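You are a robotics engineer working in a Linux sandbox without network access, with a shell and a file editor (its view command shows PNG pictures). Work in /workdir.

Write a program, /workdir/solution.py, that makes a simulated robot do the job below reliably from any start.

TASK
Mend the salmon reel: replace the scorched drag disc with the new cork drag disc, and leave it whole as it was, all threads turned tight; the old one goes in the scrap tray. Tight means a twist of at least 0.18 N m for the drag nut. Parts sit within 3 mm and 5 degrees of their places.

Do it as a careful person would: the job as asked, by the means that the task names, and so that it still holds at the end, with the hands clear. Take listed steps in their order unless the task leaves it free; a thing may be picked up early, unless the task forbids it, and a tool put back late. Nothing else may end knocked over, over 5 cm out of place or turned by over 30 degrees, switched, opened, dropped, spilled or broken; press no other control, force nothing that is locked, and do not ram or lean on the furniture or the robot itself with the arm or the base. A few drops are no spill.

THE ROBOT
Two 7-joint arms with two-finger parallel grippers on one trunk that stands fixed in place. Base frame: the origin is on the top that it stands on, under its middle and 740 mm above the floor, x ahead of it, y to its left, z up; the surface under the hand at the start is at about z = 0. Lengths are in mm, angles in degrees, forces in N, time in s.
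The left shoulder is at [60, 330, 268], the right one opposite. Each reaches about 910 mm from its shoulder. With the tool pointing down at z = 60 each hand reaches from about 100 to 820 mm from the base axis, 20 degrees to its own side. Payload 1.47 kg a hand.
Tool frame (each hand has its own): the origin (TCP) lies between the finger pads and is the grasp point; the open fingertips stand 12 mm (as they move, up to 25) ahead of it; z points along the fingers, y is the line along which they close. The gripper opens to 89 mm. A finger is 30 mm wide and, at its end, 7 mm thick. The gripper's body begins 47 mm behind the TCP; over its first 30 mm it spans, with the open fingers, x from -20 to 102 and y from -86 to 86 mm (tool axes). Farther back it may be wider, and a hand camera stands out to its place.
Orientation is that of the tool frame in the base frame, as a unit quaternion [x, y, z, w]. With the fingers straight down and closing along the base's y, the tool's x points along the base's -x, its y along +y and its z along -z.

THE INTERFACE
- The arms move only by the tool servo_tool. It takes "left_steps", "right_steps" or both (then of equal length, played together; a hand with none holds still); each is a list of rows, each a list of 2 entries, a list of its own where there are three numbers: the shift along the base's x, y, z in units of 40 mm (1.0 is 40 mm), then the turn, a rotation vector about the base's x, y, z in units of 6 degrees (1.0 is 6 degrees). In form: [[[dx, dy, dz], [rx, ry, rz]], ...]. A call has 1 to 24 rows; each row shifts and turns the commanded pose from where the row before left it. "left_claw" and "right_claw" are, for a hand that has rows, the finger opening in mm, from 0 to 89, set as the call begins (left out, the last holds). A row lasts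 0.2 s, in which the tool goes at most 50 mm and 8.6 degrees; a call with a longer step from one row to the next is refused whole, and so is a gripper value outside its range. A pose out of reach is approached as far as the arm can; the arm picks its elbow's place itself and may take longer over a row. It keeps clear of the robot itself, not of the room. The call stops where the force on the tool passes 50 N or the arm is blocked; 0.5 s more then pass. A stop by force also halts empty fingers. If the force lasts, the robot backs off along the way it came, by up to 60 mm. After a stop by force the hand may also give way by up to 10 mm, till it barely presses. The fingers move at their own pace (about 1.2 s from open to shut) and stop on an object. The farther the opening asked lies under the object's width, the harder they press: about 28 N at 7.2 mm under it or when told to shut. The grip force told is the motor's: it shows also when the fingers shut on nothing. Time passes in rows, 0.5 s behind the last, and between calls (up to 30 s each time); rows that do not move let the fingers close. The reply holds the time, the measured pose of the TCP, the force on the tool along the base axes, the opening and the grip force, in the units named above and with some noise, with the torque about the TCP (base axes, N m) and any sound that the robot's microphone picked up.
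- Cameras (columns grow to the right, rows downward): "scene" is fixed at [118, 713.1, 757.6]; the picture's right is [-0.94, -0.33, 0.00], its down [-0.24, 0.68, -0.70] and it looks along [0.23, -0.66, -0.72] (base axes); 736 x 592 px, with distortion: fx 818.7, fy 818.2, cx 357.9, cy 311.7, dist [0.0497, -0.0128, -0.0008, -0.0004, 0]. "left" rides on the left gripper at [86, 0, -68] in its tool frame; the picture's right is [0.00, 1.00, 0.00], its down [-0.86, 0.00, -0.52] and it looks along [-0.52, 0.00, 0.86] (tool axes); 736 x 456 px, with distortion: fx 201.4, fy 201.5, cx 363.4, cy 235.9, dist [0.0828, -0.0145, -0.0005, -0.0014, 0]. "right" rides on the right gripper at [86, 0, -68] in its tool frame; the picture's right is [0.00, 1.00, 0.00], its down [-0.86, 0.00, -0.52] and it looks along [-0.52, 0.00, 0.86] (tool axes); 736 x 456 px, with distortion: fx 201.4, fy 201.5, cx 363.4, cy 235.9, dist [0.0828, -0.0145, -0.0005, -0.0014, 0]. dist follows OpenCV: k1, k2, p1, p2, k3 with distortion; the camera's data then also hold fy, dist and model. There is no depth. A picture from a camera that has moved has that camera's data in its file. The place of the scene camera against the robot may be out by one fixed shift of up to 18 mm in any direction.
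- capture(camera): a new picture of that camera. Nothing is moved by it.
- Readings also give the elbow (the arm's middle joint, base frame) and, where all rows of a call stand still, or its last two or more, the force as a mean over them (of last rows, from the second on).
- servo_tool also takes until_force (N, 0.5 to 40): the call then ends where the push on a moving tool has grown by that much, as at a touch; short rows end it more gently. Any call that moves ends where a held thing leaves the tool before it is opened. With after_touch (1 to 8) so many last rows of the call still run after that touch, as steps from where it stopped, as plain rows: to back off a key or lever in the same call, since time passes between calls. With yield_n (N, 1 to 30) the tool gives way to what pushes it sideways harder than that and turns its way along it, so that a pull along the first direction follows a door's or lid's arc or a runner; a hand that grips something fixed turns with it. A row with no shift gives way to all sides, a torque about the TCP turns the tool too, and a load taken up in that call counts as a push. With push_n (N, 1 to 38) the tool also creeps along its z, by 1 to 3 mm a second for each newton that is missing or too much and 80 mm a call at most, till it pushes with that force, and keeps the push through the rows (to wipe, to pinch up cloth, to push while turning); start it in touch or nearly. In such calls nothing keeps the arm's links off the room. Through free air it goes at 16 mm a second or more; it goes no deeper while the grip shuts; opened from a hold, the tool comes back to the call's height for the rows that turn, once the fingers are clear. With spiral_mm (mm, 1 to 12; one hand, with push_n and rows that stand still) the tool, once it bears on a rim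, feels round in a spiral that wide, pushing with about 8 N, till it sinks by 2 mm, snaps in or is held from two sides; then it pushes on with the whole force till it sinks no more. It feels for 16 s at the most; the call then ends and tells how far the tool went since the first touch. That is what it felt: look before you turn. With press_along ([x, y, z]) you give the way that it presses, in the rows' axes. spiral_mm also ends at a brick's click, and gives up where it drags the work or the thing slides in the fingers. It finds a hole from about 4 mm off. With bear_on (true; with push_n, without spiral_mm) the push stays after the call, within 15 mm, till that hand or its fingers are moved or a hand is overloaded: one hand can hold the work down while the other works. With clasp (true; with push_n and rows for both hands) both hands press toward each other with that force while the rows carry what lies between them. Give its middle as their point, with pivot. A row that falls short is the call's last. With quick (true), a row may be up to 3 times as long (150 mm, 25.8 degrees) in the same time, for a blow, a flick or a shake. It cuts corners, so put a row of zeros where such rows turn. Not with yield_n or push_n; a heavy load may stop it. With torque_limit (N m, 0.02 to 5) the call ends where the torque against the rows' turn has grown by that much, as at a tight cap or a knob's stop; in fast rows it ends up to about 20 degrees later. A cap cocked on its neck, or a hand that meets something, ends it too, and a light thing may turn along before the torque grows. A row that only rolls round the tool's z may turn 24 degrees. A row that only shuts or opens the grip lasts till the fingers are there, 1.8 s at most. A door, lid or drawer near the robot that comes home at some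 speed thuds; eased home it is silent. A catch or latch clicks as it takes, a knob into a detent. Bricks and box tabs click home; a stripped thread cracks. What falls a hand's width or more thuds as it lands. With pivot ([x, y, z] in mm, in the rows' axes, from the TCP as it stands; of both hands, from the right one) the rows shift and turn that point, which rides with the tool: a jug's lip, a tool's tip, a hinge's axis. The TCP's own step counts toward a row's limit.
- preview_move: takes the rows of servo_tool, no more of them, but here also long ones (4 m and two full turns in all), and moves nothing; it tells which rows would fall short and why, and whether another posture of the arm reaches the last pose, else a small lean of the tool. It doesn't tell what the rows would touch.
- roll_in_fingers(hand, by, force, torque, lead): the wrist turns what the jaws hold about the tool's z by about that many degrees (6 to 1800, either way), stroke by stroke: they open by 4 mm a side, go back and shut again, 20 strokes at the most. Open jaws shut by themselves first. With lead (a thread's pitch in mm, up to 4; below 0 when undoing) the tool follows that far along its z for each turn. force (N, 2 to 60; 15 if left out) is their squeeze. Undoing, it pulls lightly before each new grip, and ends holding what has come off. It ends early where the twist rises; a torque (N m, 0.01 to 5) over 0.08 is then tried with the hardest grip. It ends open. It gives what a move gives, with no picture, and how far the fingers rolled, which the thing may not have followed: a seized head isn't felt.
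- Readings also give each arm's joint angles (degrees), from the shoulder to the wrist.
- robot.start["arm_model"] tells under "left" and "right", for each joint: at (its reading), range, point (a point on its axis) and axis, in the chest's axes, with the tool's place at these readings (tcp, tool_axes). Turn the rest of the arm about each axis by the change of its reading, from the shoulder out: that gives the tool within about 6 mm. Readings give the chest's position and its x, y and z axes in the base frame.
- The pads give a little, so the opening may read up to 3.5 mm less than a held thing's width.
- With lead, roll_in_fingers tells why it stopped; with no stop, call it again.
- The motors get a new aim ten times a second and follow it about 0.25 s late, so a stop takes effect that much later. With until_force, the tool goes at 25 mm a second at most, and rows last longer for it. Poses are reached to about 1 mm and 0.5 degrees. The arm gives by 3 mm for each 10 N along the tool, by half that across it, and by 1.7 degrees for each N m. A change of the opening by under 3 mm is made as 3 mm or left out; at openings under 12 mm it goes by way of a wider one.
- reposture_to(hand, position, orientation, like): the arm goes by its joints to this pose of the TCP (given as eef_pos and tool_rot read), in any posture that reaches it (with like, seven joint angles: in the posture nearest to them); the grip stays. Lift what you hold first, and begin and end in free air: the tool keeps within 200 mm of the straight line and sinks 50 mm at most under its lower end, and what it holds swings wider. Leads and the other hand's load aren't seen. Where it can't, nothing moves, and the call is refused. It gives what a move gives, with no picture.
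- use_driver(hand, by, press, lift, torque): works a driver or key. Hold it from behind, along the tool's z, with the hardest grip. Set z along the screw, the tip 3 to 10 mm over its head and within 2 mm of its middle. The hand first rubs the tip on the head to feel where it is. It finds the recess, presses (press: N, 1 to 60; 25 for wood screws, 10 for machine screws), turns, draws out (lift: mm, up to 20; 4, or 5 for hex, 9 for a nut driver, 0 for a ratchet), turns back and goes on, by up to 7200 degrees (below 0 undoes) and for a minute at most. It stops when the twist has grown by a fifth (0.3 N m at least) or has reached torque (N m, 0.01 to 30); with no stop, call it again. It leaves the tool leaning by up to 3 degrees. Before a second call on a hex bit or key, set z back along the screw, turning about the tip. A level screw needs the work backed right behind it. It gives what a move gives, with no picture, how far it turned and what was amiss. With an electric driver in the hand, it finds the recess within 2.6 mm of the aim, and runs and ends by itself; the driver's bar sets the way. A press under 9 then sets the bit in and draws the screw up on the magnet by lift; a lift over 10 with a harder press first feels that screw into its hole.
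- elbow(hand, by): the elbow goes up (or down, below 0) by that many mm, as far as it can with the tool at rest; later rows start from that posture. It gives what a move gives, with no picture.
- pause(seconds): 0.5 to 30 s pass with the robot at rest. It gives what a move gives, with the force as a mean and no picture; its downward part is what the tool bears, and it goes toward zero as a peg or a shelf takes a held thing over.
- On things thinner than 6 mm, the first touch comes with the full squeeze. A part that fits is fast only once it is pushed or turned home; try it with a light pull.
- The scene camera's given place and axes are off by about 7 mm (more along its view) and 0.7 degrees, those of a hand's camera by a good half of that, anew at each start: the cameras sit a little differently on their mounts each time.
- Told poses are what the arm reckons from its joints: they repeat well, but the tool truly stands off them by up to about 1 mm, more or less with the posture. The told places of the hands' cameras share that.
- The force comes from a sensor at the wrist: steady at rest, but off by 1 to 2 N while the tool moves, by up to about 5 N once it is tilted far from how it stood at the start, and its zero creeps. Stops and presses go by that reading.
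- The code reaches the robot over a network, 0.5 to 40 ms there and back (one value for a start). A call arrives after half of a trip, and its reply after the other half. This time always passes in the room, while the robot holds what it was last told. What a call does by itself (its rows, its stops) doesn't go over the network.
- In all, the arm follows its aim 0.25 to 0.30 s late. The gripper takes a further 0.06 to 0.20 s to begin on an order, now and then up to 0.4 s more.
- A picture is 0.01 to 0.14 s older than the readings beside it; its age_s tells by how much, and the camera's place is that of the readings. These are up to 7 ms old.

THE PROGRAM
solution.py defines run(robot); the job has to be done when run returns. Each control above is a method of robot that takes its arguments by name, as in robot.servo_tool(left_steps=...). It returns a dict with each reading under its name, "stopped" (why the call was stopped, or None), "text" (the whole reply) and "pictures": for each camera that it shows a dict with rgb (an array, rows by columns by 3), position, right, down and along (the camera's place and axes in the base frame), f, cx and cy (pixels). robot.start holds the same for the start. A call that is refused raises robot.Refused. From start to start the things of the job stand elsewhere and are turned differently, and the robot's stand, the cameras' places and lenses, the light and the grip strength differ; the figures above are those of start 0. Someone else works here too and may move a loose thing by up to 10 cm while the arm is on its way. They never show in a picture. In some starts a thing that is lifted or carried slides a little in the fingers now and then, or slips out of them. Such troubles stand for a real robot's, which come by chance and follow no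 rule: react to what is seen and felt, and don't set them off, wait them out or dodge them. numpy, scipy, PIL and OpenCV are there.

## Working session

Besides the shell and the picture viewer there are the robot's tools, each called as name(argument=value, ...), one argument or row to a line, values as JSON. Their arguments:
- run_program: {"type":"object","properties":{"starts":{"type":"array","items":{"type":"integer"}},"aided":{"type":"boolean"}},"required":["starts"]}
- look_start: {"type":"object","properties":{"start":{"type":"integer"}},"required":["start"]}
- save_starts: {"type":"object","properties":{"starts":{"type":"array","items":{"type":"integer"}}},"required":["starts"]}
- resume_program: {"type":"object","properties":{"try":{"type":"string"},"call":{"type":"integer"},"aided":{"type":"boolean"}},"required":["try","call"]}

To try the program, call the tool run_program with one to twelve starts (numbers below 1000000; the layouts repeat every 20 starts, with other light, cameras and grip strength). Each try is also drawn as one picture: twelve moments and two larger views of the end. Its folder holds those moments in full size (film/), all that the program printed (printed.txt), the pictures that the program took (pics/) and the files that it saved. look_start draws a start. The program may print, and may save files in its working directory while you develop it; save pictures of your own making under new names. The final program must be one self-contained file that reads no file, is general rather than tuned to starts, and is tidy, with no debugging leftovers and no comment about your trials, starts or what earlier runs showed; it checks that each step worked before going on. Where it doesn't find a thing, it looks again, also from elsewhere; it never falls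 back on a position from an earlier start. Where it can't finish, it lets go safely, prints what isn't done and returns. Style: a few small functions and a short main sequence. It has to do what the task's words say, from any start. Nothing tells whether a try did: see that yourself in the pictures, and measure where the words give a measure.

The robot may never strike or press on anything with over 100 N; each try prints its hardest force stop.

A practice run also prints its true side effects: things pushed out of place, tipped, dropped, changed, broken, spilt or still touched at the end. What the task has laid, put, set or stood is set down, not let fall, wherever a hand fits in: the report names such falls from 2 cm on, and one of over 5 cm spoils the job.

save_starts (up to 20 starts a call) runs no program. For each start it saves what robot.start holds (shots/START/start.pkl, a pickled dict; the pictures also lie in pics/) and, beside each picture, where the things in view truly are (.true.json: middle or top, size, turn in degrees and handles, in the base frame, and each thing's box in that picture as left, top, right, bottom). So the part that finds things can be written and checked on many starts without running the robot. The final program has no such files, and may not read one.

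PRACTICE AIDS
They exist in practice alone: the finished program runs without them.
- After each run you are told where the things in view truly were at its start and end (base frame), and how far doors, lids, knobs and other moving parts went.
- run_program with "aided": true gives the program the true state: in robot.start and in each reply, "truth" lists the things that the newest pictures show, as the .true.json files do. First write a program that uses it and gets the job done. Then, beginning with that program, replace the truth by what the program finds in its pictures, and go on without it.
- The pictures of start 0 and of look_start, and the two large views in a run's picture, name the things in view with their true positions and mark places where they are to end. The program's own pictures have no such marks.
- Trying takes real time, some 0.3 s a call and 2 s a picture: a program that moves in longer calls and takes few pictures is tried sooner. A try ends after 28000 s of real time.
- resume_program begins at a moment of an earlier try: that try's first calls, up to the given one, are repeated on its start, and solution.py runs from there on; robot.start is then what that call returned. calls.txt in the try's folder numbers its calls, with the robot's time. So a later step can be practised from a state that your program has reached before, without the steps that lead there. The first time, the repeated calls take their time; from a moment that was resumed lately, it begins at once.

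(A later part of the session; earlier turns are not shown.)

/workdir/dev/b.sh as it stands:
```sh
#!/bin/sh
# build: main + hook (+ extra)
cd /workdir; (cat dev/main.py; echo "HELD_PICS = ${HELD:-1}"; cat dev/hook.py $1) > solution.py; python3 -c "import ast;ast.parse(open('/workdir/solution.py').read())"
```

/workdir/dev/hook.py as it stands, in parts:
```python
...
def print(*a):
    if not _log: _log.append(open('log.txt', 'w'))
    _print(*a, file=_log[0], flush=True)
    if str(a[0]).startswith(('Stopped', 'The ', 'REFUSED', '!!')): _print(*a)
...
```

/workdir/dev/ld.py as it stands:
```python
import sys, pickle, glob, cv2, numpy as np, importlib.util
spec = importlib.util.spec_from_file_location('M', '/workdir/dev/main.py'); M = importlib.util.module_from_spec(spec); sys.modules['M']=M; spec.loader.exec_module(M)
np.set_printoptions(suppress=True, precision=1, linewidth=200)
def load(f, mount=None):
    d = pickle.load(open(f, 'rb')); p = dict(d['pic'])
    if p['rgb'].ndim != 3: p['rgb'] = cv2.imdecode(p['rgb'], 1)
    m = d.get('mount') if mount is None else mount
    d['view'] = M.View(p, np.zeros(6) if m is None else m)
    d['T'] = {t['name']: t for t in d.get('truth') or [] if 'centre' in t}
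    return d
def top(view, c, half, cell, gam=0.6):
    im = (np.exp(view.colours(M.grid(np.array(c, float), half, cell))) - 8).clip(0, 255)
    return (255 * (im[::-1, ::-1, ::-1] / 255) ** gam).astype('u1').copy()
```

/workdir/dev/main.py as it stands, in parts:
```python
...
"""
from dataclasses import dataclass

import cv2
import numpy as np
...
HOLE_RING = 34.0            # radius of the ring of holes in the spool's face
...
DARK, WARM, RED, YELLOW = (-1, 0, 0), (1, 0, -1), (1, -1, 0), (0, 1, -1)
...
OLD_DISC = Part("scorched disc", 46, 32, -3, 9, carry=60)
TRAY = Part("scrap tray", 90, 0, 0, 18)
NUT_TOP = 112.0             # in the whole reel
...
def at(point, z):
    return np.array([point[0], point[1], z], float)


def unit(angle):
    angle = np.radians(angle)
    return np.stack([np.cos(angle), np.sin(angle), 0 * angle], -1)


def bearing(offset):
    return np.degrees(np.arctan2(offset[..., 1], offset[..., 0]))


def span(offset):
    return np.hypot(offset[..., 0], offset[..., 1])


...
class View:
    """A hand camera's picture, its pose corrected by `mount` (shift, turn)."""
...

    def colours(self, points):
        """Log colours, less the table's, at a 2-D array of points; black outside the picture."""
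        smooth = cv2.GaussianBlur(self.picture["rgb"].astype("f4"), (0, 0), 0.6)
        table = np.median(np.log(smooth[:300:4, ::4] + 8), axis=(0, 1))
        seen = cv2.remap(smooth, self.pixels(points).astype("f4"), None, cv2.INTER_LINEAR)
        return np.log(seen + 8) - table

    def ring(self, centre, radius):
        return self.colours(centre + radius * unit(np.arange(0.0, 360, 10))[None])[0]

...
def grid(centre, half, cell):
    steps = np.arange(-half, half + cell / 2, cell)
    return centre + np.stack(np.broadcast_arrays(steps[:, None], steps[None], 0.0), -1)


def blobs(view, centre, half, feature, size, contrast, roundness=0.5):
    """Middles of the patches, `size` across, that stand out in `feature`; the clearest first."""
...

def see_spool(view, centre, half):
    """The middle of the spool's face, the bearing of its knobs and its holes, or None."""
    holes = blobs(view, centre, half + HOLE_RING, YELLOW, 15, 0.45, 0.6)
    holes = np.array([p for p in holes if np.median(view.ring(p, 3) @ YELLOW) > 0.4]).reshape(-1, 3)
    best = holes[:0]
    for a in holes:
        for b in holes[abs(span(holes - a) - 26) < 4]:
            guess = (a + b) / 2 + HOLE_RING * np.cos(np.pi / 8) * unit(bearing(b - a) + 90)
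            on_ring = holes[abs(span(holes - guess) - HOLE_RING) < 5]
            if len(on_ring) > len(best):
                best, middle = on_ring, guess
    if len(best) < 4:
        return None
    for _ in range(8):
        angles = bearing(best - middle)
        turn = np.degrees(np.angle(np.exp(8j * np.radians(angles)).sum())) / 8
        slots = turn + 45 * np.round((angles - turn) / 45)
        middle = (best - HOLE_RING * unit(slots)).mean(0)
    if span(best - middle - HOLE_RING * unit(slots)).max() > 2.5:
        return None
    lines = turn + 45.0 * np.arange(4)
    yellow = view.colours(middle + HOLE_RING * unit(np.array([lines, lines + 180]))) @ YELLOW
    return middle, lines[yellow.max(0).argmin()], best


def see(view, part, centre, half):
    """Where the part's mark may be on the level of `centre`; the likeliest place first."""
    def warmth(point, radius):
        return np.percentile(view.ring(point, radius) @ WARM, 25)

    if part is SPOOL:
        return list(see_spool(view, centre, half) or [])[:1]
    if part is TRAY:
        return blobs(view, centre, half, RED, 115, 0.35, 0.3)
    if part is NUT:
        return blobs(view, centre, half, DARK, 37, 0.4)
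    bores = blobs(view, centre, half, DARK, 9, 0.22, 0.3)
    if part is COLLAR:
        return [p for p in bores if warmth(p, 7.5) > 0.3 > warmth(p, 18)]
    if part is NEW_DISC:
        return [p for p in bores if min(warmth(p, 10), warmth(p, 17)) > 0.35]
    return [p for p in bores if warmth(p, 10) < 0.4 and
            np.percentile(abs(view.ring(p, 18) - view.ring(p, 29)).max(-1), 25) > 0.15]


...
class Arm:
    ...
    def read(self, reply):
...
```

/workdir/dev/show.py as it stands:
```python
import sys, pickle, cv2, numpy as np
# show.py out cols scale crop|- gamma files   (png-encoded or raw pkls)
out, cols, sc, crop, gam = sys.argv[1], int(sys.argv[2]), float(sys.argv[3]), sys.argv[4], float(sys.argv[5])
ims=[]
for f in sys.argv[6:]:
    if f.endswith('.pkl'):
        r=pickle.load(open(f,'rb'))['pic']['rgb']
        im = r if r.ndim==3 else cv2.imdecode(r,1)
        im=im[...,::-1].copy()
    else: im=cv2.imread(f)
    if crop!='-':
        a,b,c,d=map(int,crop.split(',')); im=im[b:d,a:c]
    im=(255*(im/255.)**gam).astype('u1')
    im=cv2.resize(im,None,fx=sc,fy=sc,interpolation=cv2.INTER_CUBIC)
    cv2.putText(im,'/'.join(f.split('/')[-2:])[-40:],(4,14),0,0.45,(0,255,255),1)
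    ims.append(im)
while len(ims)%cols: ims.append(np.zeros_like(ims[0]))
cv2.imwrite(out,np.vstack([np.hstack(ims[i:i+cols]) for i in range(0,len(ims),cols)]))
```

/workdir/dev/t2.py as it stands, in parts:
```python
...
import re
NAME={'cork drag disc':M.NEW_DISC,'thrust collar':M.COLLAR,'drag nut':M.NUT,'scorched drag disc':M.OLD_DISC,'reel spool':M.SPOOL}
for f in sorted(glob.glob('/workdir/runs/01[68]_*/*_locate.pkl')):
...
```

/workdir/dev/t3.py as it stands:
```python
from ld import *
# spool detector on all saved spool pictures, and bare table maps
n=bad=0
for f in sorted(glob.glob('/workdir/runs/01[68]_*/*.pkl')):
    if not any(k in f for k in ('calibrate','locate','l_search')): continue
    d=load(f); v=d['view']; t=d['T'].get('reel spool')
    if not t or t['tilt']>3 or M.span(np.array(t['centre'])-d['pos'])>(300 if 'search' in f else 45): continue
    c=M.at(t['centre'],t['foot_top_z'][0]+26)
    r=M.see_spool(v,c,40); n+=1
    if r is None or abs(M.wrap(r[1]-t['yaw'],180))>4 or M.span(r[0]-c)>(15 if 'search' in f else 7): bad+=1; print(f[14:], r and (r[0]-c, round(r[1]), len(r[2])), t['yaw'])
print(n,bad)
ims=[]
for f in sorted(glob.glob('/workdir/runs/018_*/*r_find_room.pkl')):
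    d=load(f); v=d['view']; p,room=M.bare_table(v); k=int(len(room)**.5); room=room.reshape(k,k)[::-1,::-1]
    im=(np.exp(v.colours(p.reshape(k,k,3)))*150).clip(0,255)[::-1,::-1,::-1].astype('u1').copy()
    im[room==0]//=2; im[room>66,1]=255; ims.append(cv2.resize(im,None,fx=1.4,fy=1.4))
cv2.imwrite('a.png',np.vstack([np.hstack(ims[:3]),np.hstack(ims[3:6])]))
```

```bash
cd /workdir/dev; cat > t4.py <<'E'
from ld import *
ims=[]
for f in ['018_start11/020_l_calibrate','018_start11/011_l_search','018_start7/038_l_calibrate','018_start15/046_l_calibrate','018_start19/052_r_calibrate','018_start4/056_r_calibrate']:
    d=load('/workdir/runs/'+f+'.pkl'); v=d['view']; t=d['T']['reel spool']
    c=M.at(t['centre'],t['foot_top_z'][0]+26)
    hs=M.blobs(v,c,74,M.YELLOW,15,.45,.6)
    sm=cv2.GaussianBlur(v.picture["rgb"].astype("f4"),(0,0),.6)
    print(f, np.median(np.log(sm[:300:4, ::4] + 8), axis=(0, 1)).round(2).tolist(), [(round(float(np.median(v.ring(p,3)@M.YELLOW)),2)) for p in hs])
    im=(np.exp(v.colours(M.grid(c,70,.4)))*150).clip(0,255)[::-1,::-1,::-1].astype('u1').copy()
    for p in hs: cv2.circle(im,(int((70-(p-c)[1])/.4),int((70-(p-c)[0])/.4)),3,(0,0,255),-1)
    ims.append(im)
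cv2.imwrite('a.png',np.vstack([np.hstack(ims[:3]),np.hstack(ims[3:6])]))
E
python3 t4.py; python3 show.py b.png 3 0.7 - 1 ../runs/018_start11/020_l* ../runs/018_start11/011_l* ../runs/018_start7/038_l* ../runs/018_start{4,7,8,11,15,19}/*r_find_room.pkl 2>&1 | tail -1
```

```text
018_start11/020_l_calibrate [4.929999828338623, 4.869999885559082, 4.789999961853027] [1.14, 0.68, 0.64, 0.37]
018_start11/011_l_search [4.96999979019165, 4.900000095367432, 4.820000171661377] [0.57, 0.54, 0.39, 0.33, 0.28]
018_start7/038_l_calibrate [4.760000228881836, 4.679999828338623, 4.599999904632568] [0.88, 0.78, 0.79, 0.38, 0.32]
018_start15/046_l_calibrate [5.28000020980835, 5.269999980926514, 5.239999771118164] [0.88, 0.86, 0.86, 0.37]
018_start19/052_r_calibrate [4.949999809265137, 4.929999828338623, 4.860000133514404] [0.52, 0.48, 0.35]
018_start4/056_r_calibrate [5.139999866485596, 5.079999923706055, 5.0] [1.06, 1.06, 0.94, 1.02]
```

View /workdir/dev/a.png

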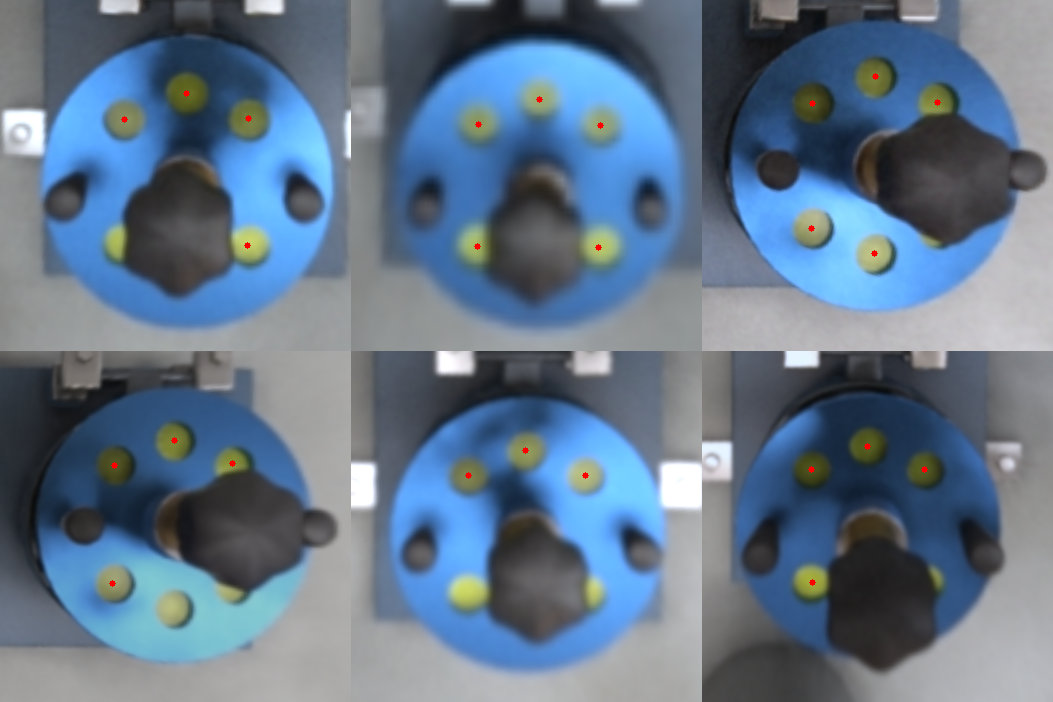

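View /workdir/dev/b.png

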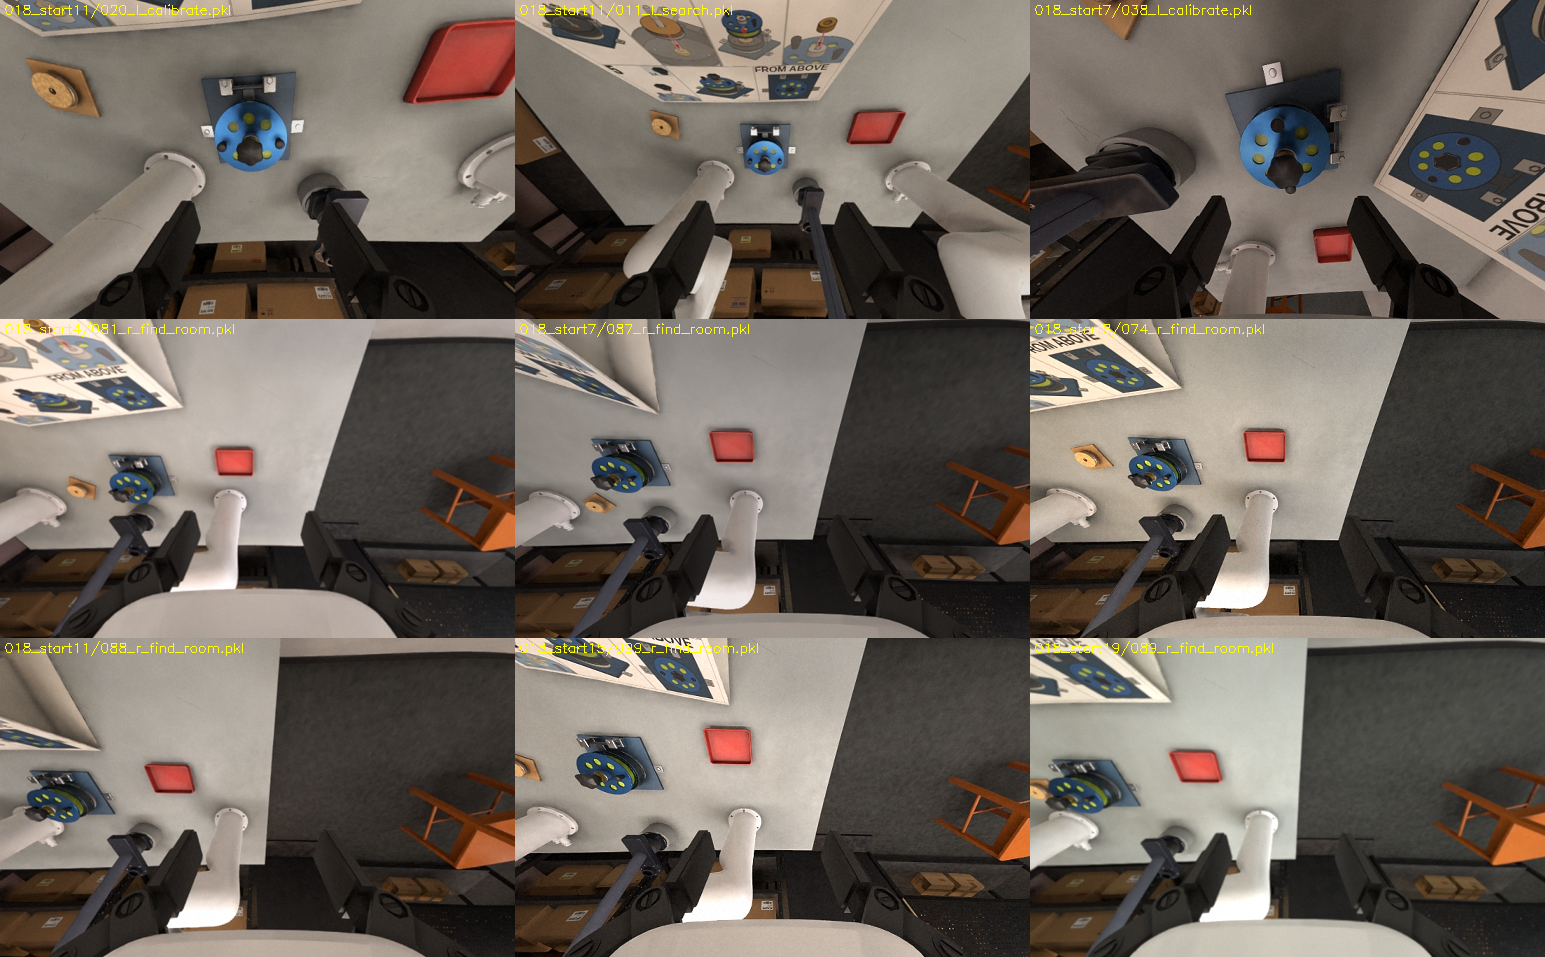

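```bash
cd /workdir/dev; python3 - <<'E'
s=open('main.py').read()
s=s.replace('''from dataclasses import dataclass
''','''from dataclasses import dataclass
from functools import cached_property
''')
s=s.replace('''    def colours(self, points):
        """Log colours, less the table's, at a 2-D array of points; black outside the picture."""
        smooth = cv2.GaussianBlur(self.picture["rgb"].astype("f4"), (0, 0), 0.6)
        table = np.median(np.log(smooth[:300:4, ::4] + 8), axis=(0, 1))
        seen = cv2.remap(smooth, self.pixels(points).astype("f4"), None, cv2.INTER_LINEAR)
        return np.log(seen + 8) - table
''','''    @cached_property
    def image(self):
        """Log colours, less those of the table under the camera."""
        image = np.log(cv2.GaussianBlur(self.picture["rgb"].astype("f4"), (0, 0), 0.6) + 8)
        below = self.pixels(grid(at(self.origin, 0), 200, 5)).astype("f4")
        table = cv2.remap(image, below, None, cv2.INTER_NEAREST).reshape(-1, 3)
        return image - np.percentile(table[table[:, 0] > 0], 60, axis=0).astype("f4")

    def colours(self, points):
        """The image at a two-dimensional array of points; black outside the picture."""
        pixels = self.pixels(points).astype("f4")
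        return cv2.remap(self.image, pixels, None, cv2.INTER_LINEAR, borderValue=(-3, -3, -3))
''')
s=s.replace("@ YELLOW) > 0.4]).reshape","@ YELLOW) > 0.2]).reshape")
open('main.py','w').write(s)
E
python3 t3.py
```

```text
016_start11/029_l_calibrate.pkl None -90.0
016_start11/035_l_calibrate.pkl None -90.0
016_start2/011_l_search.pkl None -90.0
016_start2/015_l_search.pkl None -90.0
016_start2/020_l_search.pkl None -90.0
016_start4/056_r_calibrate.pkl None -90.0
016_start7/021_l_search.pkl None -90.0
016_start7/042_l_calibrate.pkl None -90.0
018_start11/029_l_calibrate.pkl None -90.0
018_start11/035_l_calibrate.pkl None -90.0
018_start15/011_l_search.pkl None -90.0
018_start15/020_l_search.pkl None -90.0
018_start15/031_l_search.pkl None -90.0
018_start15/075_r_calibrate.pkl None -90.0
018_start19/011_l_search.pkl None -90.0
018_start19/052_r_calibrate.pkl None -90.0
018_start4/056_r_calibrate.pkl None -90.0
018_start7/021_l_search.pkl None -90.0
145 18
```

View /workdir/dev/a.png

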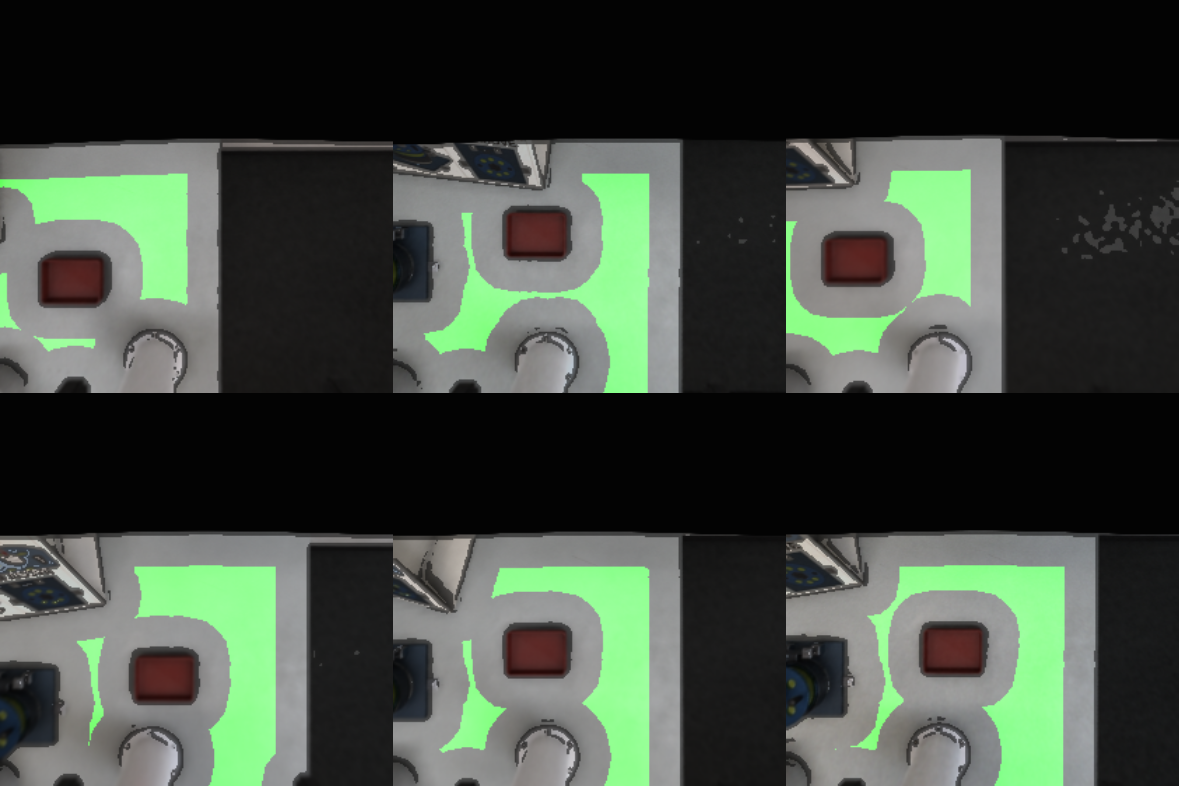

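```bash
cd /workdir/dev; cat > t4.py <<'E'
from ld import *
ims=[]
for f in ['018_start11/029_l_calibrate','018_start11/035_l_calibrate','018_start15/011_l_search','018_start15/020_l_search','018_start15/031_l_search','018_start15/075_r_calibrate','018_start19/011_l_search','018_start7/021_l_search','016_start2/011_l_search','016_start2/015_l_search','016_start7/042_l_calibrate','018_start4/056_r_calibrate']:
    d=load('/workdir/runs/'+f+'.pkl'); v=d['view']; t=d['T']['reel spool']
    c=M.at(t['centre'],t['foot_top_z'][0]+26)
    hs=M.blobs(v,c,74,M.YELLOW,15,.45,.6)
    print(f, [(round(float(np.median(v.ring(p,3)@M.YELLOW)),2)) for p in hs], [round(float(M.span(p-c)),1) for p in hs])
    im=(np.exp(v.colours(M.grid(c,70,.4)))*150).clip(0,255)[::-1,::-1,::-1].astype('u1').copy()
    for p in hs: cv2.circle(im,(int((70-(p-c)[1])/.4),int((70-(p-c)[0])/.4)),3,(0,0,255),-1)
    ims.append(im)
cv2.imwrite('a.png',np.vstack([np.hstack(ims[i:i+4]) for i in (0,4,8)]))
E
python3 t4.py
```

```text
018_start11/029_l_calibrate [1.21, 1.07, 1.08] [31.8, 29.8, 36.4]
018_start11/035_l_calibrate [1.15, 1.09, 1.09, 0.74, 0.61] [30.2, 31.0, 35.3, 41.3, 38.0]
018_start15/011_l_search [] []
018_start15/020_l_search [0.37] [34.3]
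018_start15/031_l_search [0.65, 0.59, 0.56] [34.1, 32.5, 31.2]
018_start15/075_r_calibrate [1.19, 1.2, 0.95] [34.1, 32.9, 34.6]
018_start19/011_l_search [0.52, 0.51] [35.6, 29.8]
018_start7/021_l_search [0.34] [29.7]
016_start2/011_l_search [0.32] [30.0]
016_start2/015_l_search [0.44, 0.31, 0.38] [38.0, 29.9, 4.9]
016_start7/042_l_calibrate [1.21, 1.1, 1.02] [36.1, 33.6, 38.1]
018_start4/056_r_calibrate [1.06, 1.06, 0.94, 1.02] [34.5, 32.2, 29.5, 34.6]
```

View /workdir/dev/a.png

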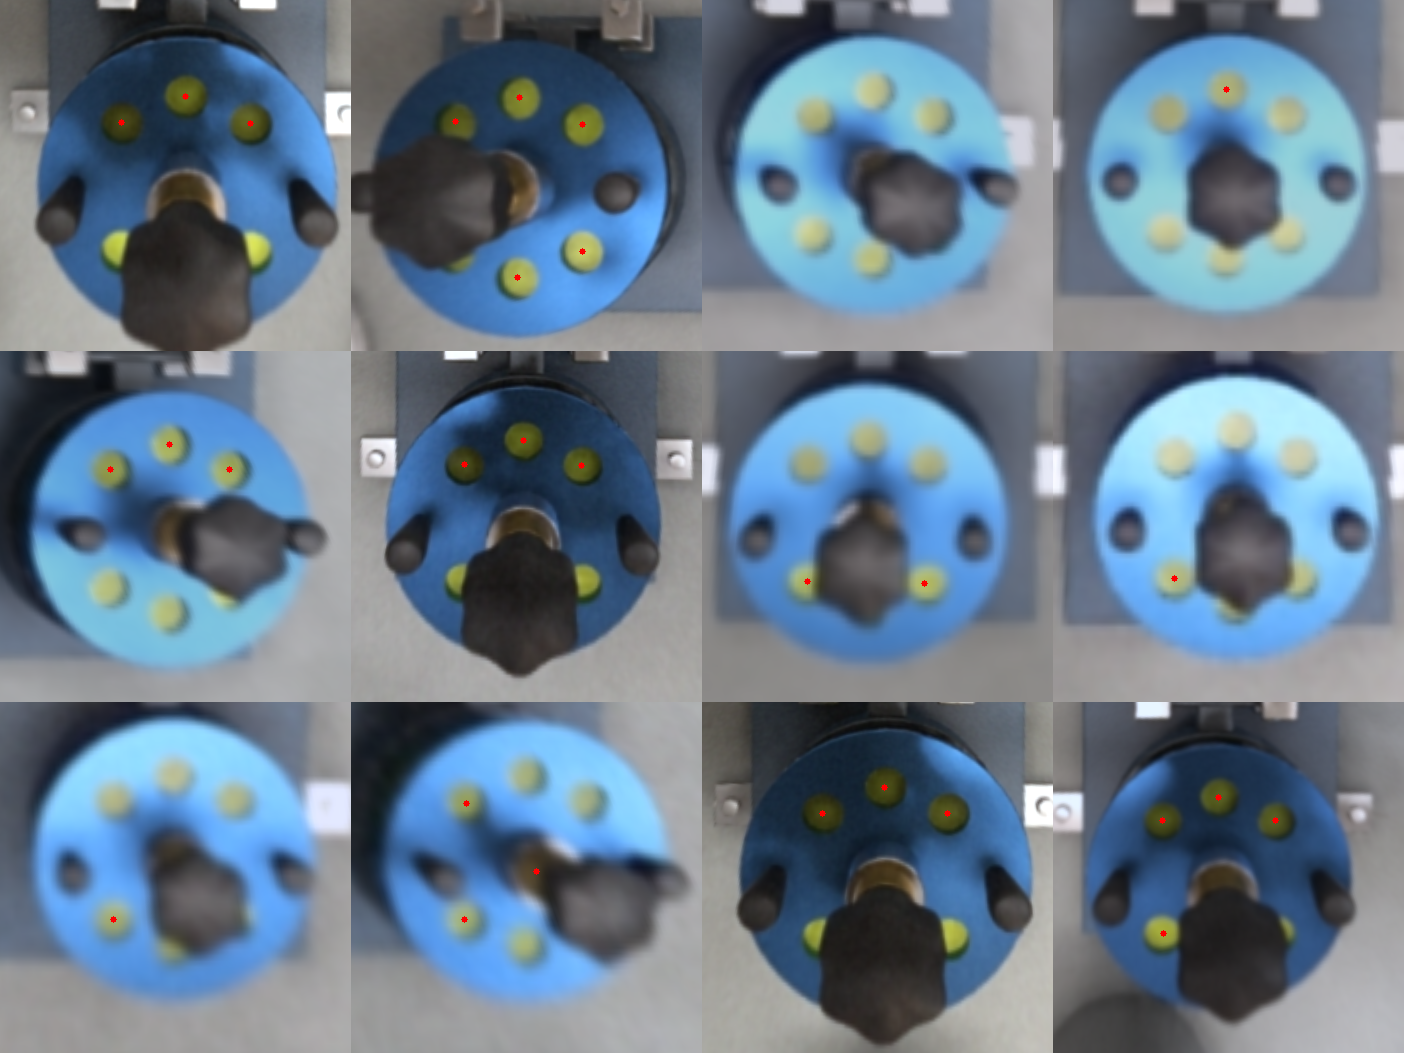

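```bash
cd /workdir/dev; python3 - <<'E'
s=open('main.py').read()
a=s.index('def see_spool'); b=s.index('def see(view')
s=s[:a]+'''def see_spool(view, centre, half):
    """The middle of the spool's face, the bearing of its knobs and its holes, or None."""
    holes = blobs(view, centre, half + HOLE_RING, YELLOW, 15, 0.22, 0.6)
    holes = np.array([p for p in holes if np.median(view.ring(p, 3) @ YELLOW) > 0.15]).reshape(-1, 3)
    best = holes[:0]
    for a in holes:
        for b in holes[abs(span(holes - a) - 26) < 4]:
            guess = (a + b) / 2 + HOLE_RING * np.cos(np.pi / 8) * unit(bearing(b - a) + 90)
            on_ring = holes[abs(span(holes - guess) - HOLE_RING) < 5]
            if len(on_ring) > len(best):
                best, middle = on_ring, guess
    while len(best) >= 3:
        for _ in range(30):
            angles = bearing(best - middle)
            turn = np.degrees(np.angle(np.exp(8j * np.radians(angles)).sum())) / 8
            centres = best - HOLE_RING * unit(turn + 45 * np.round((angles - turn) / 45))
            middle = centres.mean(0)
        if span(centres - middle).max() < 2.5:
            lines = turn + 45.0 * np.arange(4)
            yellow = view.colours(middle + HOLE_RING * unit(np.array([lines, lines + 180]))) @ YELLOW
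            return middle, lines[yellow.max(0).argmin()], best
        best = np.delete(best, span(centres - middle).argmax(), 0)
    return None


'''+s[b:]
open('main.py','w').write(s)
E
python3 t3.py
```

```text
016_start7/021_l_search.pkl None -90.0
018_start7/021_l_search.pkl None -90.0
145 2
```

```bash
cd /workdir/dev; cat > t5.py <<'E'
from ld import *
import time
from scipy.optimize import least_squares
at,unit,span,bearing=M.at,M.unit,M.span,M.bearing
for run in sorted(glob.glob('/workdir/runs/01[68]_*')+glob.glob('/workdir/runs/025_*')):
  for side in 'lr':
    fs=sorted(glob.glob(run+f'/*_{side}_calibrate.pkl'))
    if len(fs)<4: continue
    sights=[]
    for f in fs:
        d=load(f,np.zeros(6)); v=d['view']; t=d['T'].get('reel spool') or t; c=at(t['centre'],67)
        r=M.see_spool(v,c,40)
        if r and len(sights)<4: centre,knobs,holes=r; sights.append((v,v.pixels(holes),bearing(holes-centre)))
    def misfit(x):
        errors = [x[:3] / 20, x[3:6] / 2]
        for view, pixels, angles in sights:
            slots = knobs + 45 * np.round((angles - knobs) / 45) + x[8]
            holes = at(x[6:8], centre[2]) + 34 * unit(slots)
            errors.append((M.View(view.picture, x[:6]).pixels(holes) - pixels).ravel())
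        return np.concatenate(errors)
    fit = least_squares(misfit, np.r_[np.zeros(6), centre[:2], 0], loss="soft_l1", f_scale=0.2)
    print(run[-12:],side,[len(s[1]) for s in sights],(fit.x[6:8]-c[:2]).round(2).tolist(),fit.x[:6].round(1),round(np.median(abs(fit.fun)),2), round(knobs+fit.x[8],1))
# wide searches
for f in sorted(glob.glob('/workdir/runs/01[68]_*/*_search.pkl')):
    d=load(f); v=d['view']; out=[]
    for part,name,z in ((M.SPOOL,'reel spool',67),(M.NEW_DISC,'cork drag disc',22),(M.TRAY,'scrap tray',18)):
        t=d['T'].get(name)
        r=M.see(v,part,at(d['pos'],z)-[30,0,0],420)
        out.append((name[:6],[int(span(p-np.array(t['centre']))) if t else '?' for p in r]))
    print(f[14:],out)
E
python3 t5.py
```

```text
/016_start11 l [4, 4, 3, 3] [-0.07, -0.33] [-3.1 -3.5  8.3 -0.  -0.3 -0.4] 0.14 90.1
/016_start11 r [4, 5, 4, 5] [-0.33, 0.1] [-3.   1.6  2.8 -0.4  0.1  0.2] 0.14 90.0
s/016_start2 l [5, 5, 4, 5] [-0.2, 0.02] [ 1.3  3.   3.3 -0.5 -0.1 -0. ] 0.1 89.8
s/016_start2 r [4, 5, 4, 5] [-0.39, 0.11] [-2.8  2.4 -4.5 -0.   0.4  0.3] 0.14 90.0
s/016_start4 l [4, 5, 4, 5] [-0.17, 0.69] [ 1.2 -1.2 -6.3 -0.3  0.1  0.1] 0.09 90.3
s/016_start4 r [4, 5, 3, 5] [0.14, 0.14] [ 3.7 -0.6 -9.8 -0.2 -0.  -0. ] 0.15 90.0
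s/016_start7 l [4, 5, 3, 4] [0.61, 0.32] [-3.3 -0.7  7.6 -0.3 -0.  -0.1] 0.1 90.0
s/016_start7 r [4, 5, 4, 4] [0.49, -0.25] [-2.  -2.7 -0.3 -0.5 -0.1  0.1] 0.14 90.1
/018_start11 l [4, 4, 3, 3] [-0.11, -0.25] [-2.4 -3.7  8.2 -0.  -0.6 -0.1] 0.11 89.6
/018_start11 r [4, 5, 4, 5] [-0.34, 0.13] [-2.7  1.1  2.8 -0.5 -0.   0. ] 0.1 90.1
/018_start15 l [5, 5, 4, 5] [0.76, 0.16] [ 0.8  0.1 -3.2 -0.2 -0.1 -0.1] 0.16 89.5
/018_start15 r [5, 5, 3, 5] [0.38, 0.04] [ 1.4 -1.  -3.1 -0.4 -0.1 -0.1] 0.09 89.8
/018_start19 l [4, 5, 4, 5] [0.78, -0.13] [ 4.4 -2.2 -2.9 -0.3 -0.3 -0.2] 0.11 89.7
/018_start19 r [3, 5, 4, 5] [0.03, 0.32] [ 1.4 -1.7 -7.1  0.1 -0.3 -0.3] 0.14 90.5
s/018_start4 l [4, 5, 4, 5] [-0.12, 0.65] [ 1.2 -1.1 -6.3 -0.3  0.1  0.1] 0.11 90.2
s/018_start4 r [4, 5, 3, 6] [0.13, 0.23] [ 3.6 -0.6 -9.5 -0.2  0.   0. ] 0.15 89.9
s/018_start7 l [4, 5, 3, 4] [0.49, 0.4] [-3.7 -0.9  7.4 -0.4  0.1  0. ] 0.07 89.9
s/018_start7 r [4, 5, 4, 5] [0.58, -0.11] [-2.2 -2.2 -0.4 -0.4 -0.1 -0. ] 0.08 90.1
s/018_start8 l [4, 5, 4, 5] [-0.72, 0.37] [ 5.3 -0.6  0.7 -0.5 -0.  -0.1] 0.16 89.3
s/018_start8 r [5, 5, 4, 4] [-0.02, 0.48] [ 0.4 -2.3  0.8 -0.5 -0.2 -0.1] 0.07 89.6
016_start11/011_l_search.pkl [('reel s', [6]), ('cork d', [2]), ('scrap ', ['?', '?'])]
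016_start11/015_l_search.pkl [('reel s', [11]), ('cork d', [4]), ('scrap ', ['?'])]
016_start11/079_r_search.pkl [('reel s', [0]), ('cork d', []), ('scrap ', [1, 548])]
016_start11/083_r_search.pkl [('reel s', [1]), ('cork d', []), ('scrap ', [2])]
016_start2/011_l_search.pkl [('reel s', [6]), ('cork d', [7]), ('scrap ', [8])]
016_start2/015_l_search.pkl [('reel s', [6]), ('cork d', [7]), ('scrap ', [])]
016_start2/020_l_search.pkl [('reel s', [7]), ('cork d', [7]), ('scrap ', [8])]
016_start2/026_l_search.pkl [('reel s', [6]), ('cork d', [6]), ('scrap ', [226])]
016_start2/031_l_search.pkl [('reel s', [6]), ('cork d', [6]), ('scrap ', [10])]
016_start2/036_l_search.pkl [('reel s', [7]), ('cork d', [6]), ('scrap ', [7])]
016_start2/088_r_search.pkl [('reel s', [1]), ('cork d', [2]), ('scrap ', [3])]
016_start2/092_r_search.pkl [('reel s', [2]), ('cork d', []), ('scrap ', [1])]
016_start2/302_l_search.pkl [('reel s', []), ('cork d', [1]), ('scrap ', [4])]
016_start2/306_l_search.pkl [('reel s', []), ('cork d', [1]), ('scrap ', [])]
016_start4/010_l_search.pkl [('reel s', [4]), ('cork d', [0]), ('scrap ', [17])]
016_start4/014_l_search.pkl [('reel s', [6]), ('cork d', [3]), ('scrap ', [])]
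016_start4/071_r_search.pkl [('reel s', [1]), ('cork d', [1]), ('scrap ', [2])]
016_start4/076_r_search.pkl [('reel s', [1]), ('cork d', []), ('scrap ', [1])]
016_start7/011_l_search.pkl [('reel s', [5]), ('cork d', [3]), ('scrap ', [7])]
016_start7/015_l_search.pkl [('reel s', [7]), ('cork d', [4]), ('scrap ', [])]
016_start7/021_l_search.pkl [('reel s', []), ('cork d', [3]), ('scrap ', [6])]
016_start7/027_l_search.pkl [('reel s', [9]), ('cork d', [5]), ('scrap ', [])]
016_start7/083_r_search.pkl [('reel s', [1]), ('cork d', [3]), ('scrap ', [2])]
016_start7/087_r_search.pkl [('reel s', [2]), ('cork d', []), ('scrap ', [1])]
016_start7/300_l_search.pkl [('reel s', []), ('cork d', [1]), ('scrap ', [5])]
016_start7/304_l_search.pkl [('reel s', []), ('cork d', [1]), ('scrap ', [])]
016_start7/345_l_search.pkl [('reel s', []), ('cork d', []), ('scrap ', ['?'])]
016_start7/349_l_search.pkl [('reel s', []), ('cork d', []), ('scrap ', [])]
016_start7/354_l_search.pkl [('reel s', []), ('cork d', []), ('scrap ', ['?'])]
016_start7/360_l_search.pkl [('reel s', []), ('cork d', []), ('scrap ', [])]
016_start7/365_l_search.pkl [('reel s', []), ('cork d', []), ('scrap ', ['?'])]
016_start7/370_l_search.pkl [('reel s', ['?']), ('cork d', []), ('scrap ', ['?'])]
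018_start11/011_l_search.pkl [('reel s', [6]), ('cork d', [2]), ('scrap ', ['?', '?'])]
018_start11/015_l_search.pkl [('reel s', [11]), ('cork d', [4]), ('scrap ', ['?'])]
018_start11/079_r_search.pkl [('reel s', [1]), ('cork d', []), ('scrap ', [0, 551])]
018_start11/083_r_search.pkl [('reel s', [1]), ('cork d', []), ('scrap ', [0])]
018_start11/282_l_search.pkl [('reel s', []), ('cork d', ['?']), ('scrap ', ['?'])]
018_start11/286_l_search.pkl [('reel s', []), ('cork d', ['?']), ('scrap ', ['?'])]
018_start15/011_l_search.pkl [('reel s', [1]), ('cork d', [2]), ('scrap ', [8])]
018_start15/015_l_search.pkl [('reel s', [4]), ('cork d', [1]), ('scrap ', [])]
018_start15/020_l_search.pkl [('reel s', [1]), ('cork d', [3]), ('scrap ', [5])]
018_start15/026_l_search.pkl [('reel s', [7]), ('cork d', [3]), ('scrap ', [])]
018_start15/031_l_search.pkl [('reel s', [2]), ('cork d', [1]), ('scrap ', [36])]
018_start15/036_l_search.pkl [('reel s', [1]), ('cork d', [5]), ('scrap ', [3])]
018_start15/090_r_search.pkl [('reel s', [0]), ('cork d', [3]), ('scrap ', [1])]
018_start15/094_r_search.pkl [('reel s', [2]), ('cork d', []), ('scrap ', [0])]
018_start15/303_l_search.pkl [('reel s', [32]), ('cork d', [2]), ('scrap ', [8])]
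018_start15/307_l_search.pkl [('reel s', []), ('cork d', [1]), ('scrap ', [])]
018_start19/011_l_search.pkl [('reel s', [4]), ('cork d', [3]), ('scrap ', [5])]
018_start19/015_l_search.pkl [('reel s', [5]), ('cork d', [4]), ('scrap ', [10])]
018_start19/021_l_search.pkl [('reel s', [2]), ('cork d', [2]), ('scrap ', [4])]
018_start19/080_r_search.pkl [('reel s', [1]), ('cork d', []), ('scrap ', [2])]
018_start19/084_r_search.pkl [('reel s', [1]), ('cork d', []), ('scrap ', [1])]
018_start4/010_l_search.pkl [('reel s', [4]), ('cork d', [0]), ('scrap ', [17])]
018_start4/014_l_search.pkl [('reel s', [6]), ('cork d', [3]), ('scrap ', [])]
018_start4/071_r_search.pkl [('reel s', [2]), ('cork d', [2]), ('scrap ', [4])]
018_start4/076_r_search.pkl [('reel s', [3]), ('cork d', []), ('scrap ', [1])]
018_start4/283_l_search.pkl [('reel s', []), ('cork d', ['?']), ('scrap ', ['?'])]
018_start4/287_l_search.pkl [('reel s', ['?']), ('cork d', ['?']), ('scrap ', [])]
018_start4/302_l_search.pkl [('reel s', []), ('cork d', ['?']), ('scrap ', ['?'])]
018_start4/306_l_search.pkl [('reel s', []), ('cork d', ['?']), ('scrap ', [])]
018_start4/321_l_search.pkl [('reel s', []), ('cork d', ['?']), ('scrap ', ['?'])]
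018_start4/325_l_search.pkl [('reel s', []), ('cork d', ['?']), ('scrap ', [])]
018_start4/340_l_search.pkl [('reel s', []), ('cork d', ['?']), ('scrap ', ['?'])]
018_start4/344_l_search.pkl [('reel s', []), ('cork d', ['?']), ('scrap ', [])]
018_start4/359_l_search.pkl [('reel s', []), ('cork d', ['?']), ('scrap ', ['?'])]
018_start4/363_l_search.pkl [('reel s', []), ('cork d', ['?']), ('scrap ', [])]
018_start7/011_l_search.pkl [('reel s', [5]), ('cork d', [3]), ('scrap ', [7])]
018_start7/015_l_search.pkl [('reel s', [8]), ('cork d', [4]), ('scrap ', [])]
018_start7/021_l_search.pkl [('reel s', []), ('cork d', [2]), ('scrap ', [7])]
018_start7/027_l_search.pkl [('reel s', [9]), ('cork d', [5]), ('scrap ', [])]
018_start7/078_r_search.pkl [('reel s', [0]), ('cork d', [2]), ('scrap ', [2])]
018_start7/082_r_search.pkl [('reel s', [2]), ('cork d', []), ('scrap ', [1])]
018_start7/295_l_search.pkl [('reel s', []), ('cork d', [0]), ('scrap ', [3])]
018_start7/299_l_search.pkl [('reel s', []), ('cork d', [0]), ('scrap ', [])]
018_start7/347_l_search.pkl [('reel s', []), ('cork d', []), ('scrap ', [3])]
018_start7/351_l_search.pkl [('reel s', []), ('cork d', []), ('scrap ', [])]
018_start7/368_l_search.pkl [('reel s', []), ('cork d', []), ('scrap ', [3])]
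018_start7/372_l_search.pkl [('reel s', [21]), ('cork d', []), ('scrap ', [])]
018_start7/390_l_search.pkl [('reel s', []), ('cork d', []), ('scrap ', [3])]
018_start7/394_l_search.pkl [('reel s', []), ('cork d', []), ('scrap ', [])]
018_start7/411_l_search.pkl [('reel s', []), ('cork d', []), ('scrap ', [3])]
018_start7/415_l_search.pkl [('reel s', []), ('cork d', []), ('scrap ', [])]
018_start7/432_l_search.pkl [('reel s', []), ('cork d', []), ('scrap ', [2])]
018_start7/436_l_search.pkl [('reel s', []), ('cork d', []), ('scrap ', [])]
018_start8/010_l_search.pkl [('reel s', [5]), ('cork d', [5]), ('scrap ', [15])]
018_start8/014_l_search.pkl [('reel s', [5]), ('cork d', [5]), ('scrap ', [])]
018_start8/065_r_search.pkl [('reel s', [1]), ('cork d', [1]), ('scrap ', [4, 357])]
018_start8/069_r_search.pkl [('reel s', [1]), ('cork d', []), ('scrap ', [1])]
018_start8/277_l_search.pkl [('reel s', []), ('cork d', [2]), ('scrap ', [13])]
018_start8/281_l_search.pkl [('reel s', []), ('cork d', [3]), ('scrap ', [])]
```

```bash
cd /workdir; dev/b.sh; sed -n 345,362p dev/main.py
```

```text
        return self.part is part

    def let_go(self, margin=12):
        width, self.part = self.part.width, None
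        self.grip(width + margin)

    def take(self, part, underside):
        """From straight above, turned as the hand is; tells whether it has the part."""
        tips = underside + (part.grip + 15 * abs(np.sin(np.radians(self.lean)))) * UP
        goal = tips - self.rot.apply(UP) * fingertip(part.width)
        spare = fingertip(part.width) - fingertip(part.width + 16) + 0.7    # the tips advance in closing
        self.move(goal + 30 * UP, claw=part.width + 16)
        if self.feel(goal - spare * UP, 4, 2.5) < 14:
            self.move(at(goal, self.pos[2] + spare))
            if self.close_on(part, underside):
                return True
            self.grip(part.width + 16)
        return False
```

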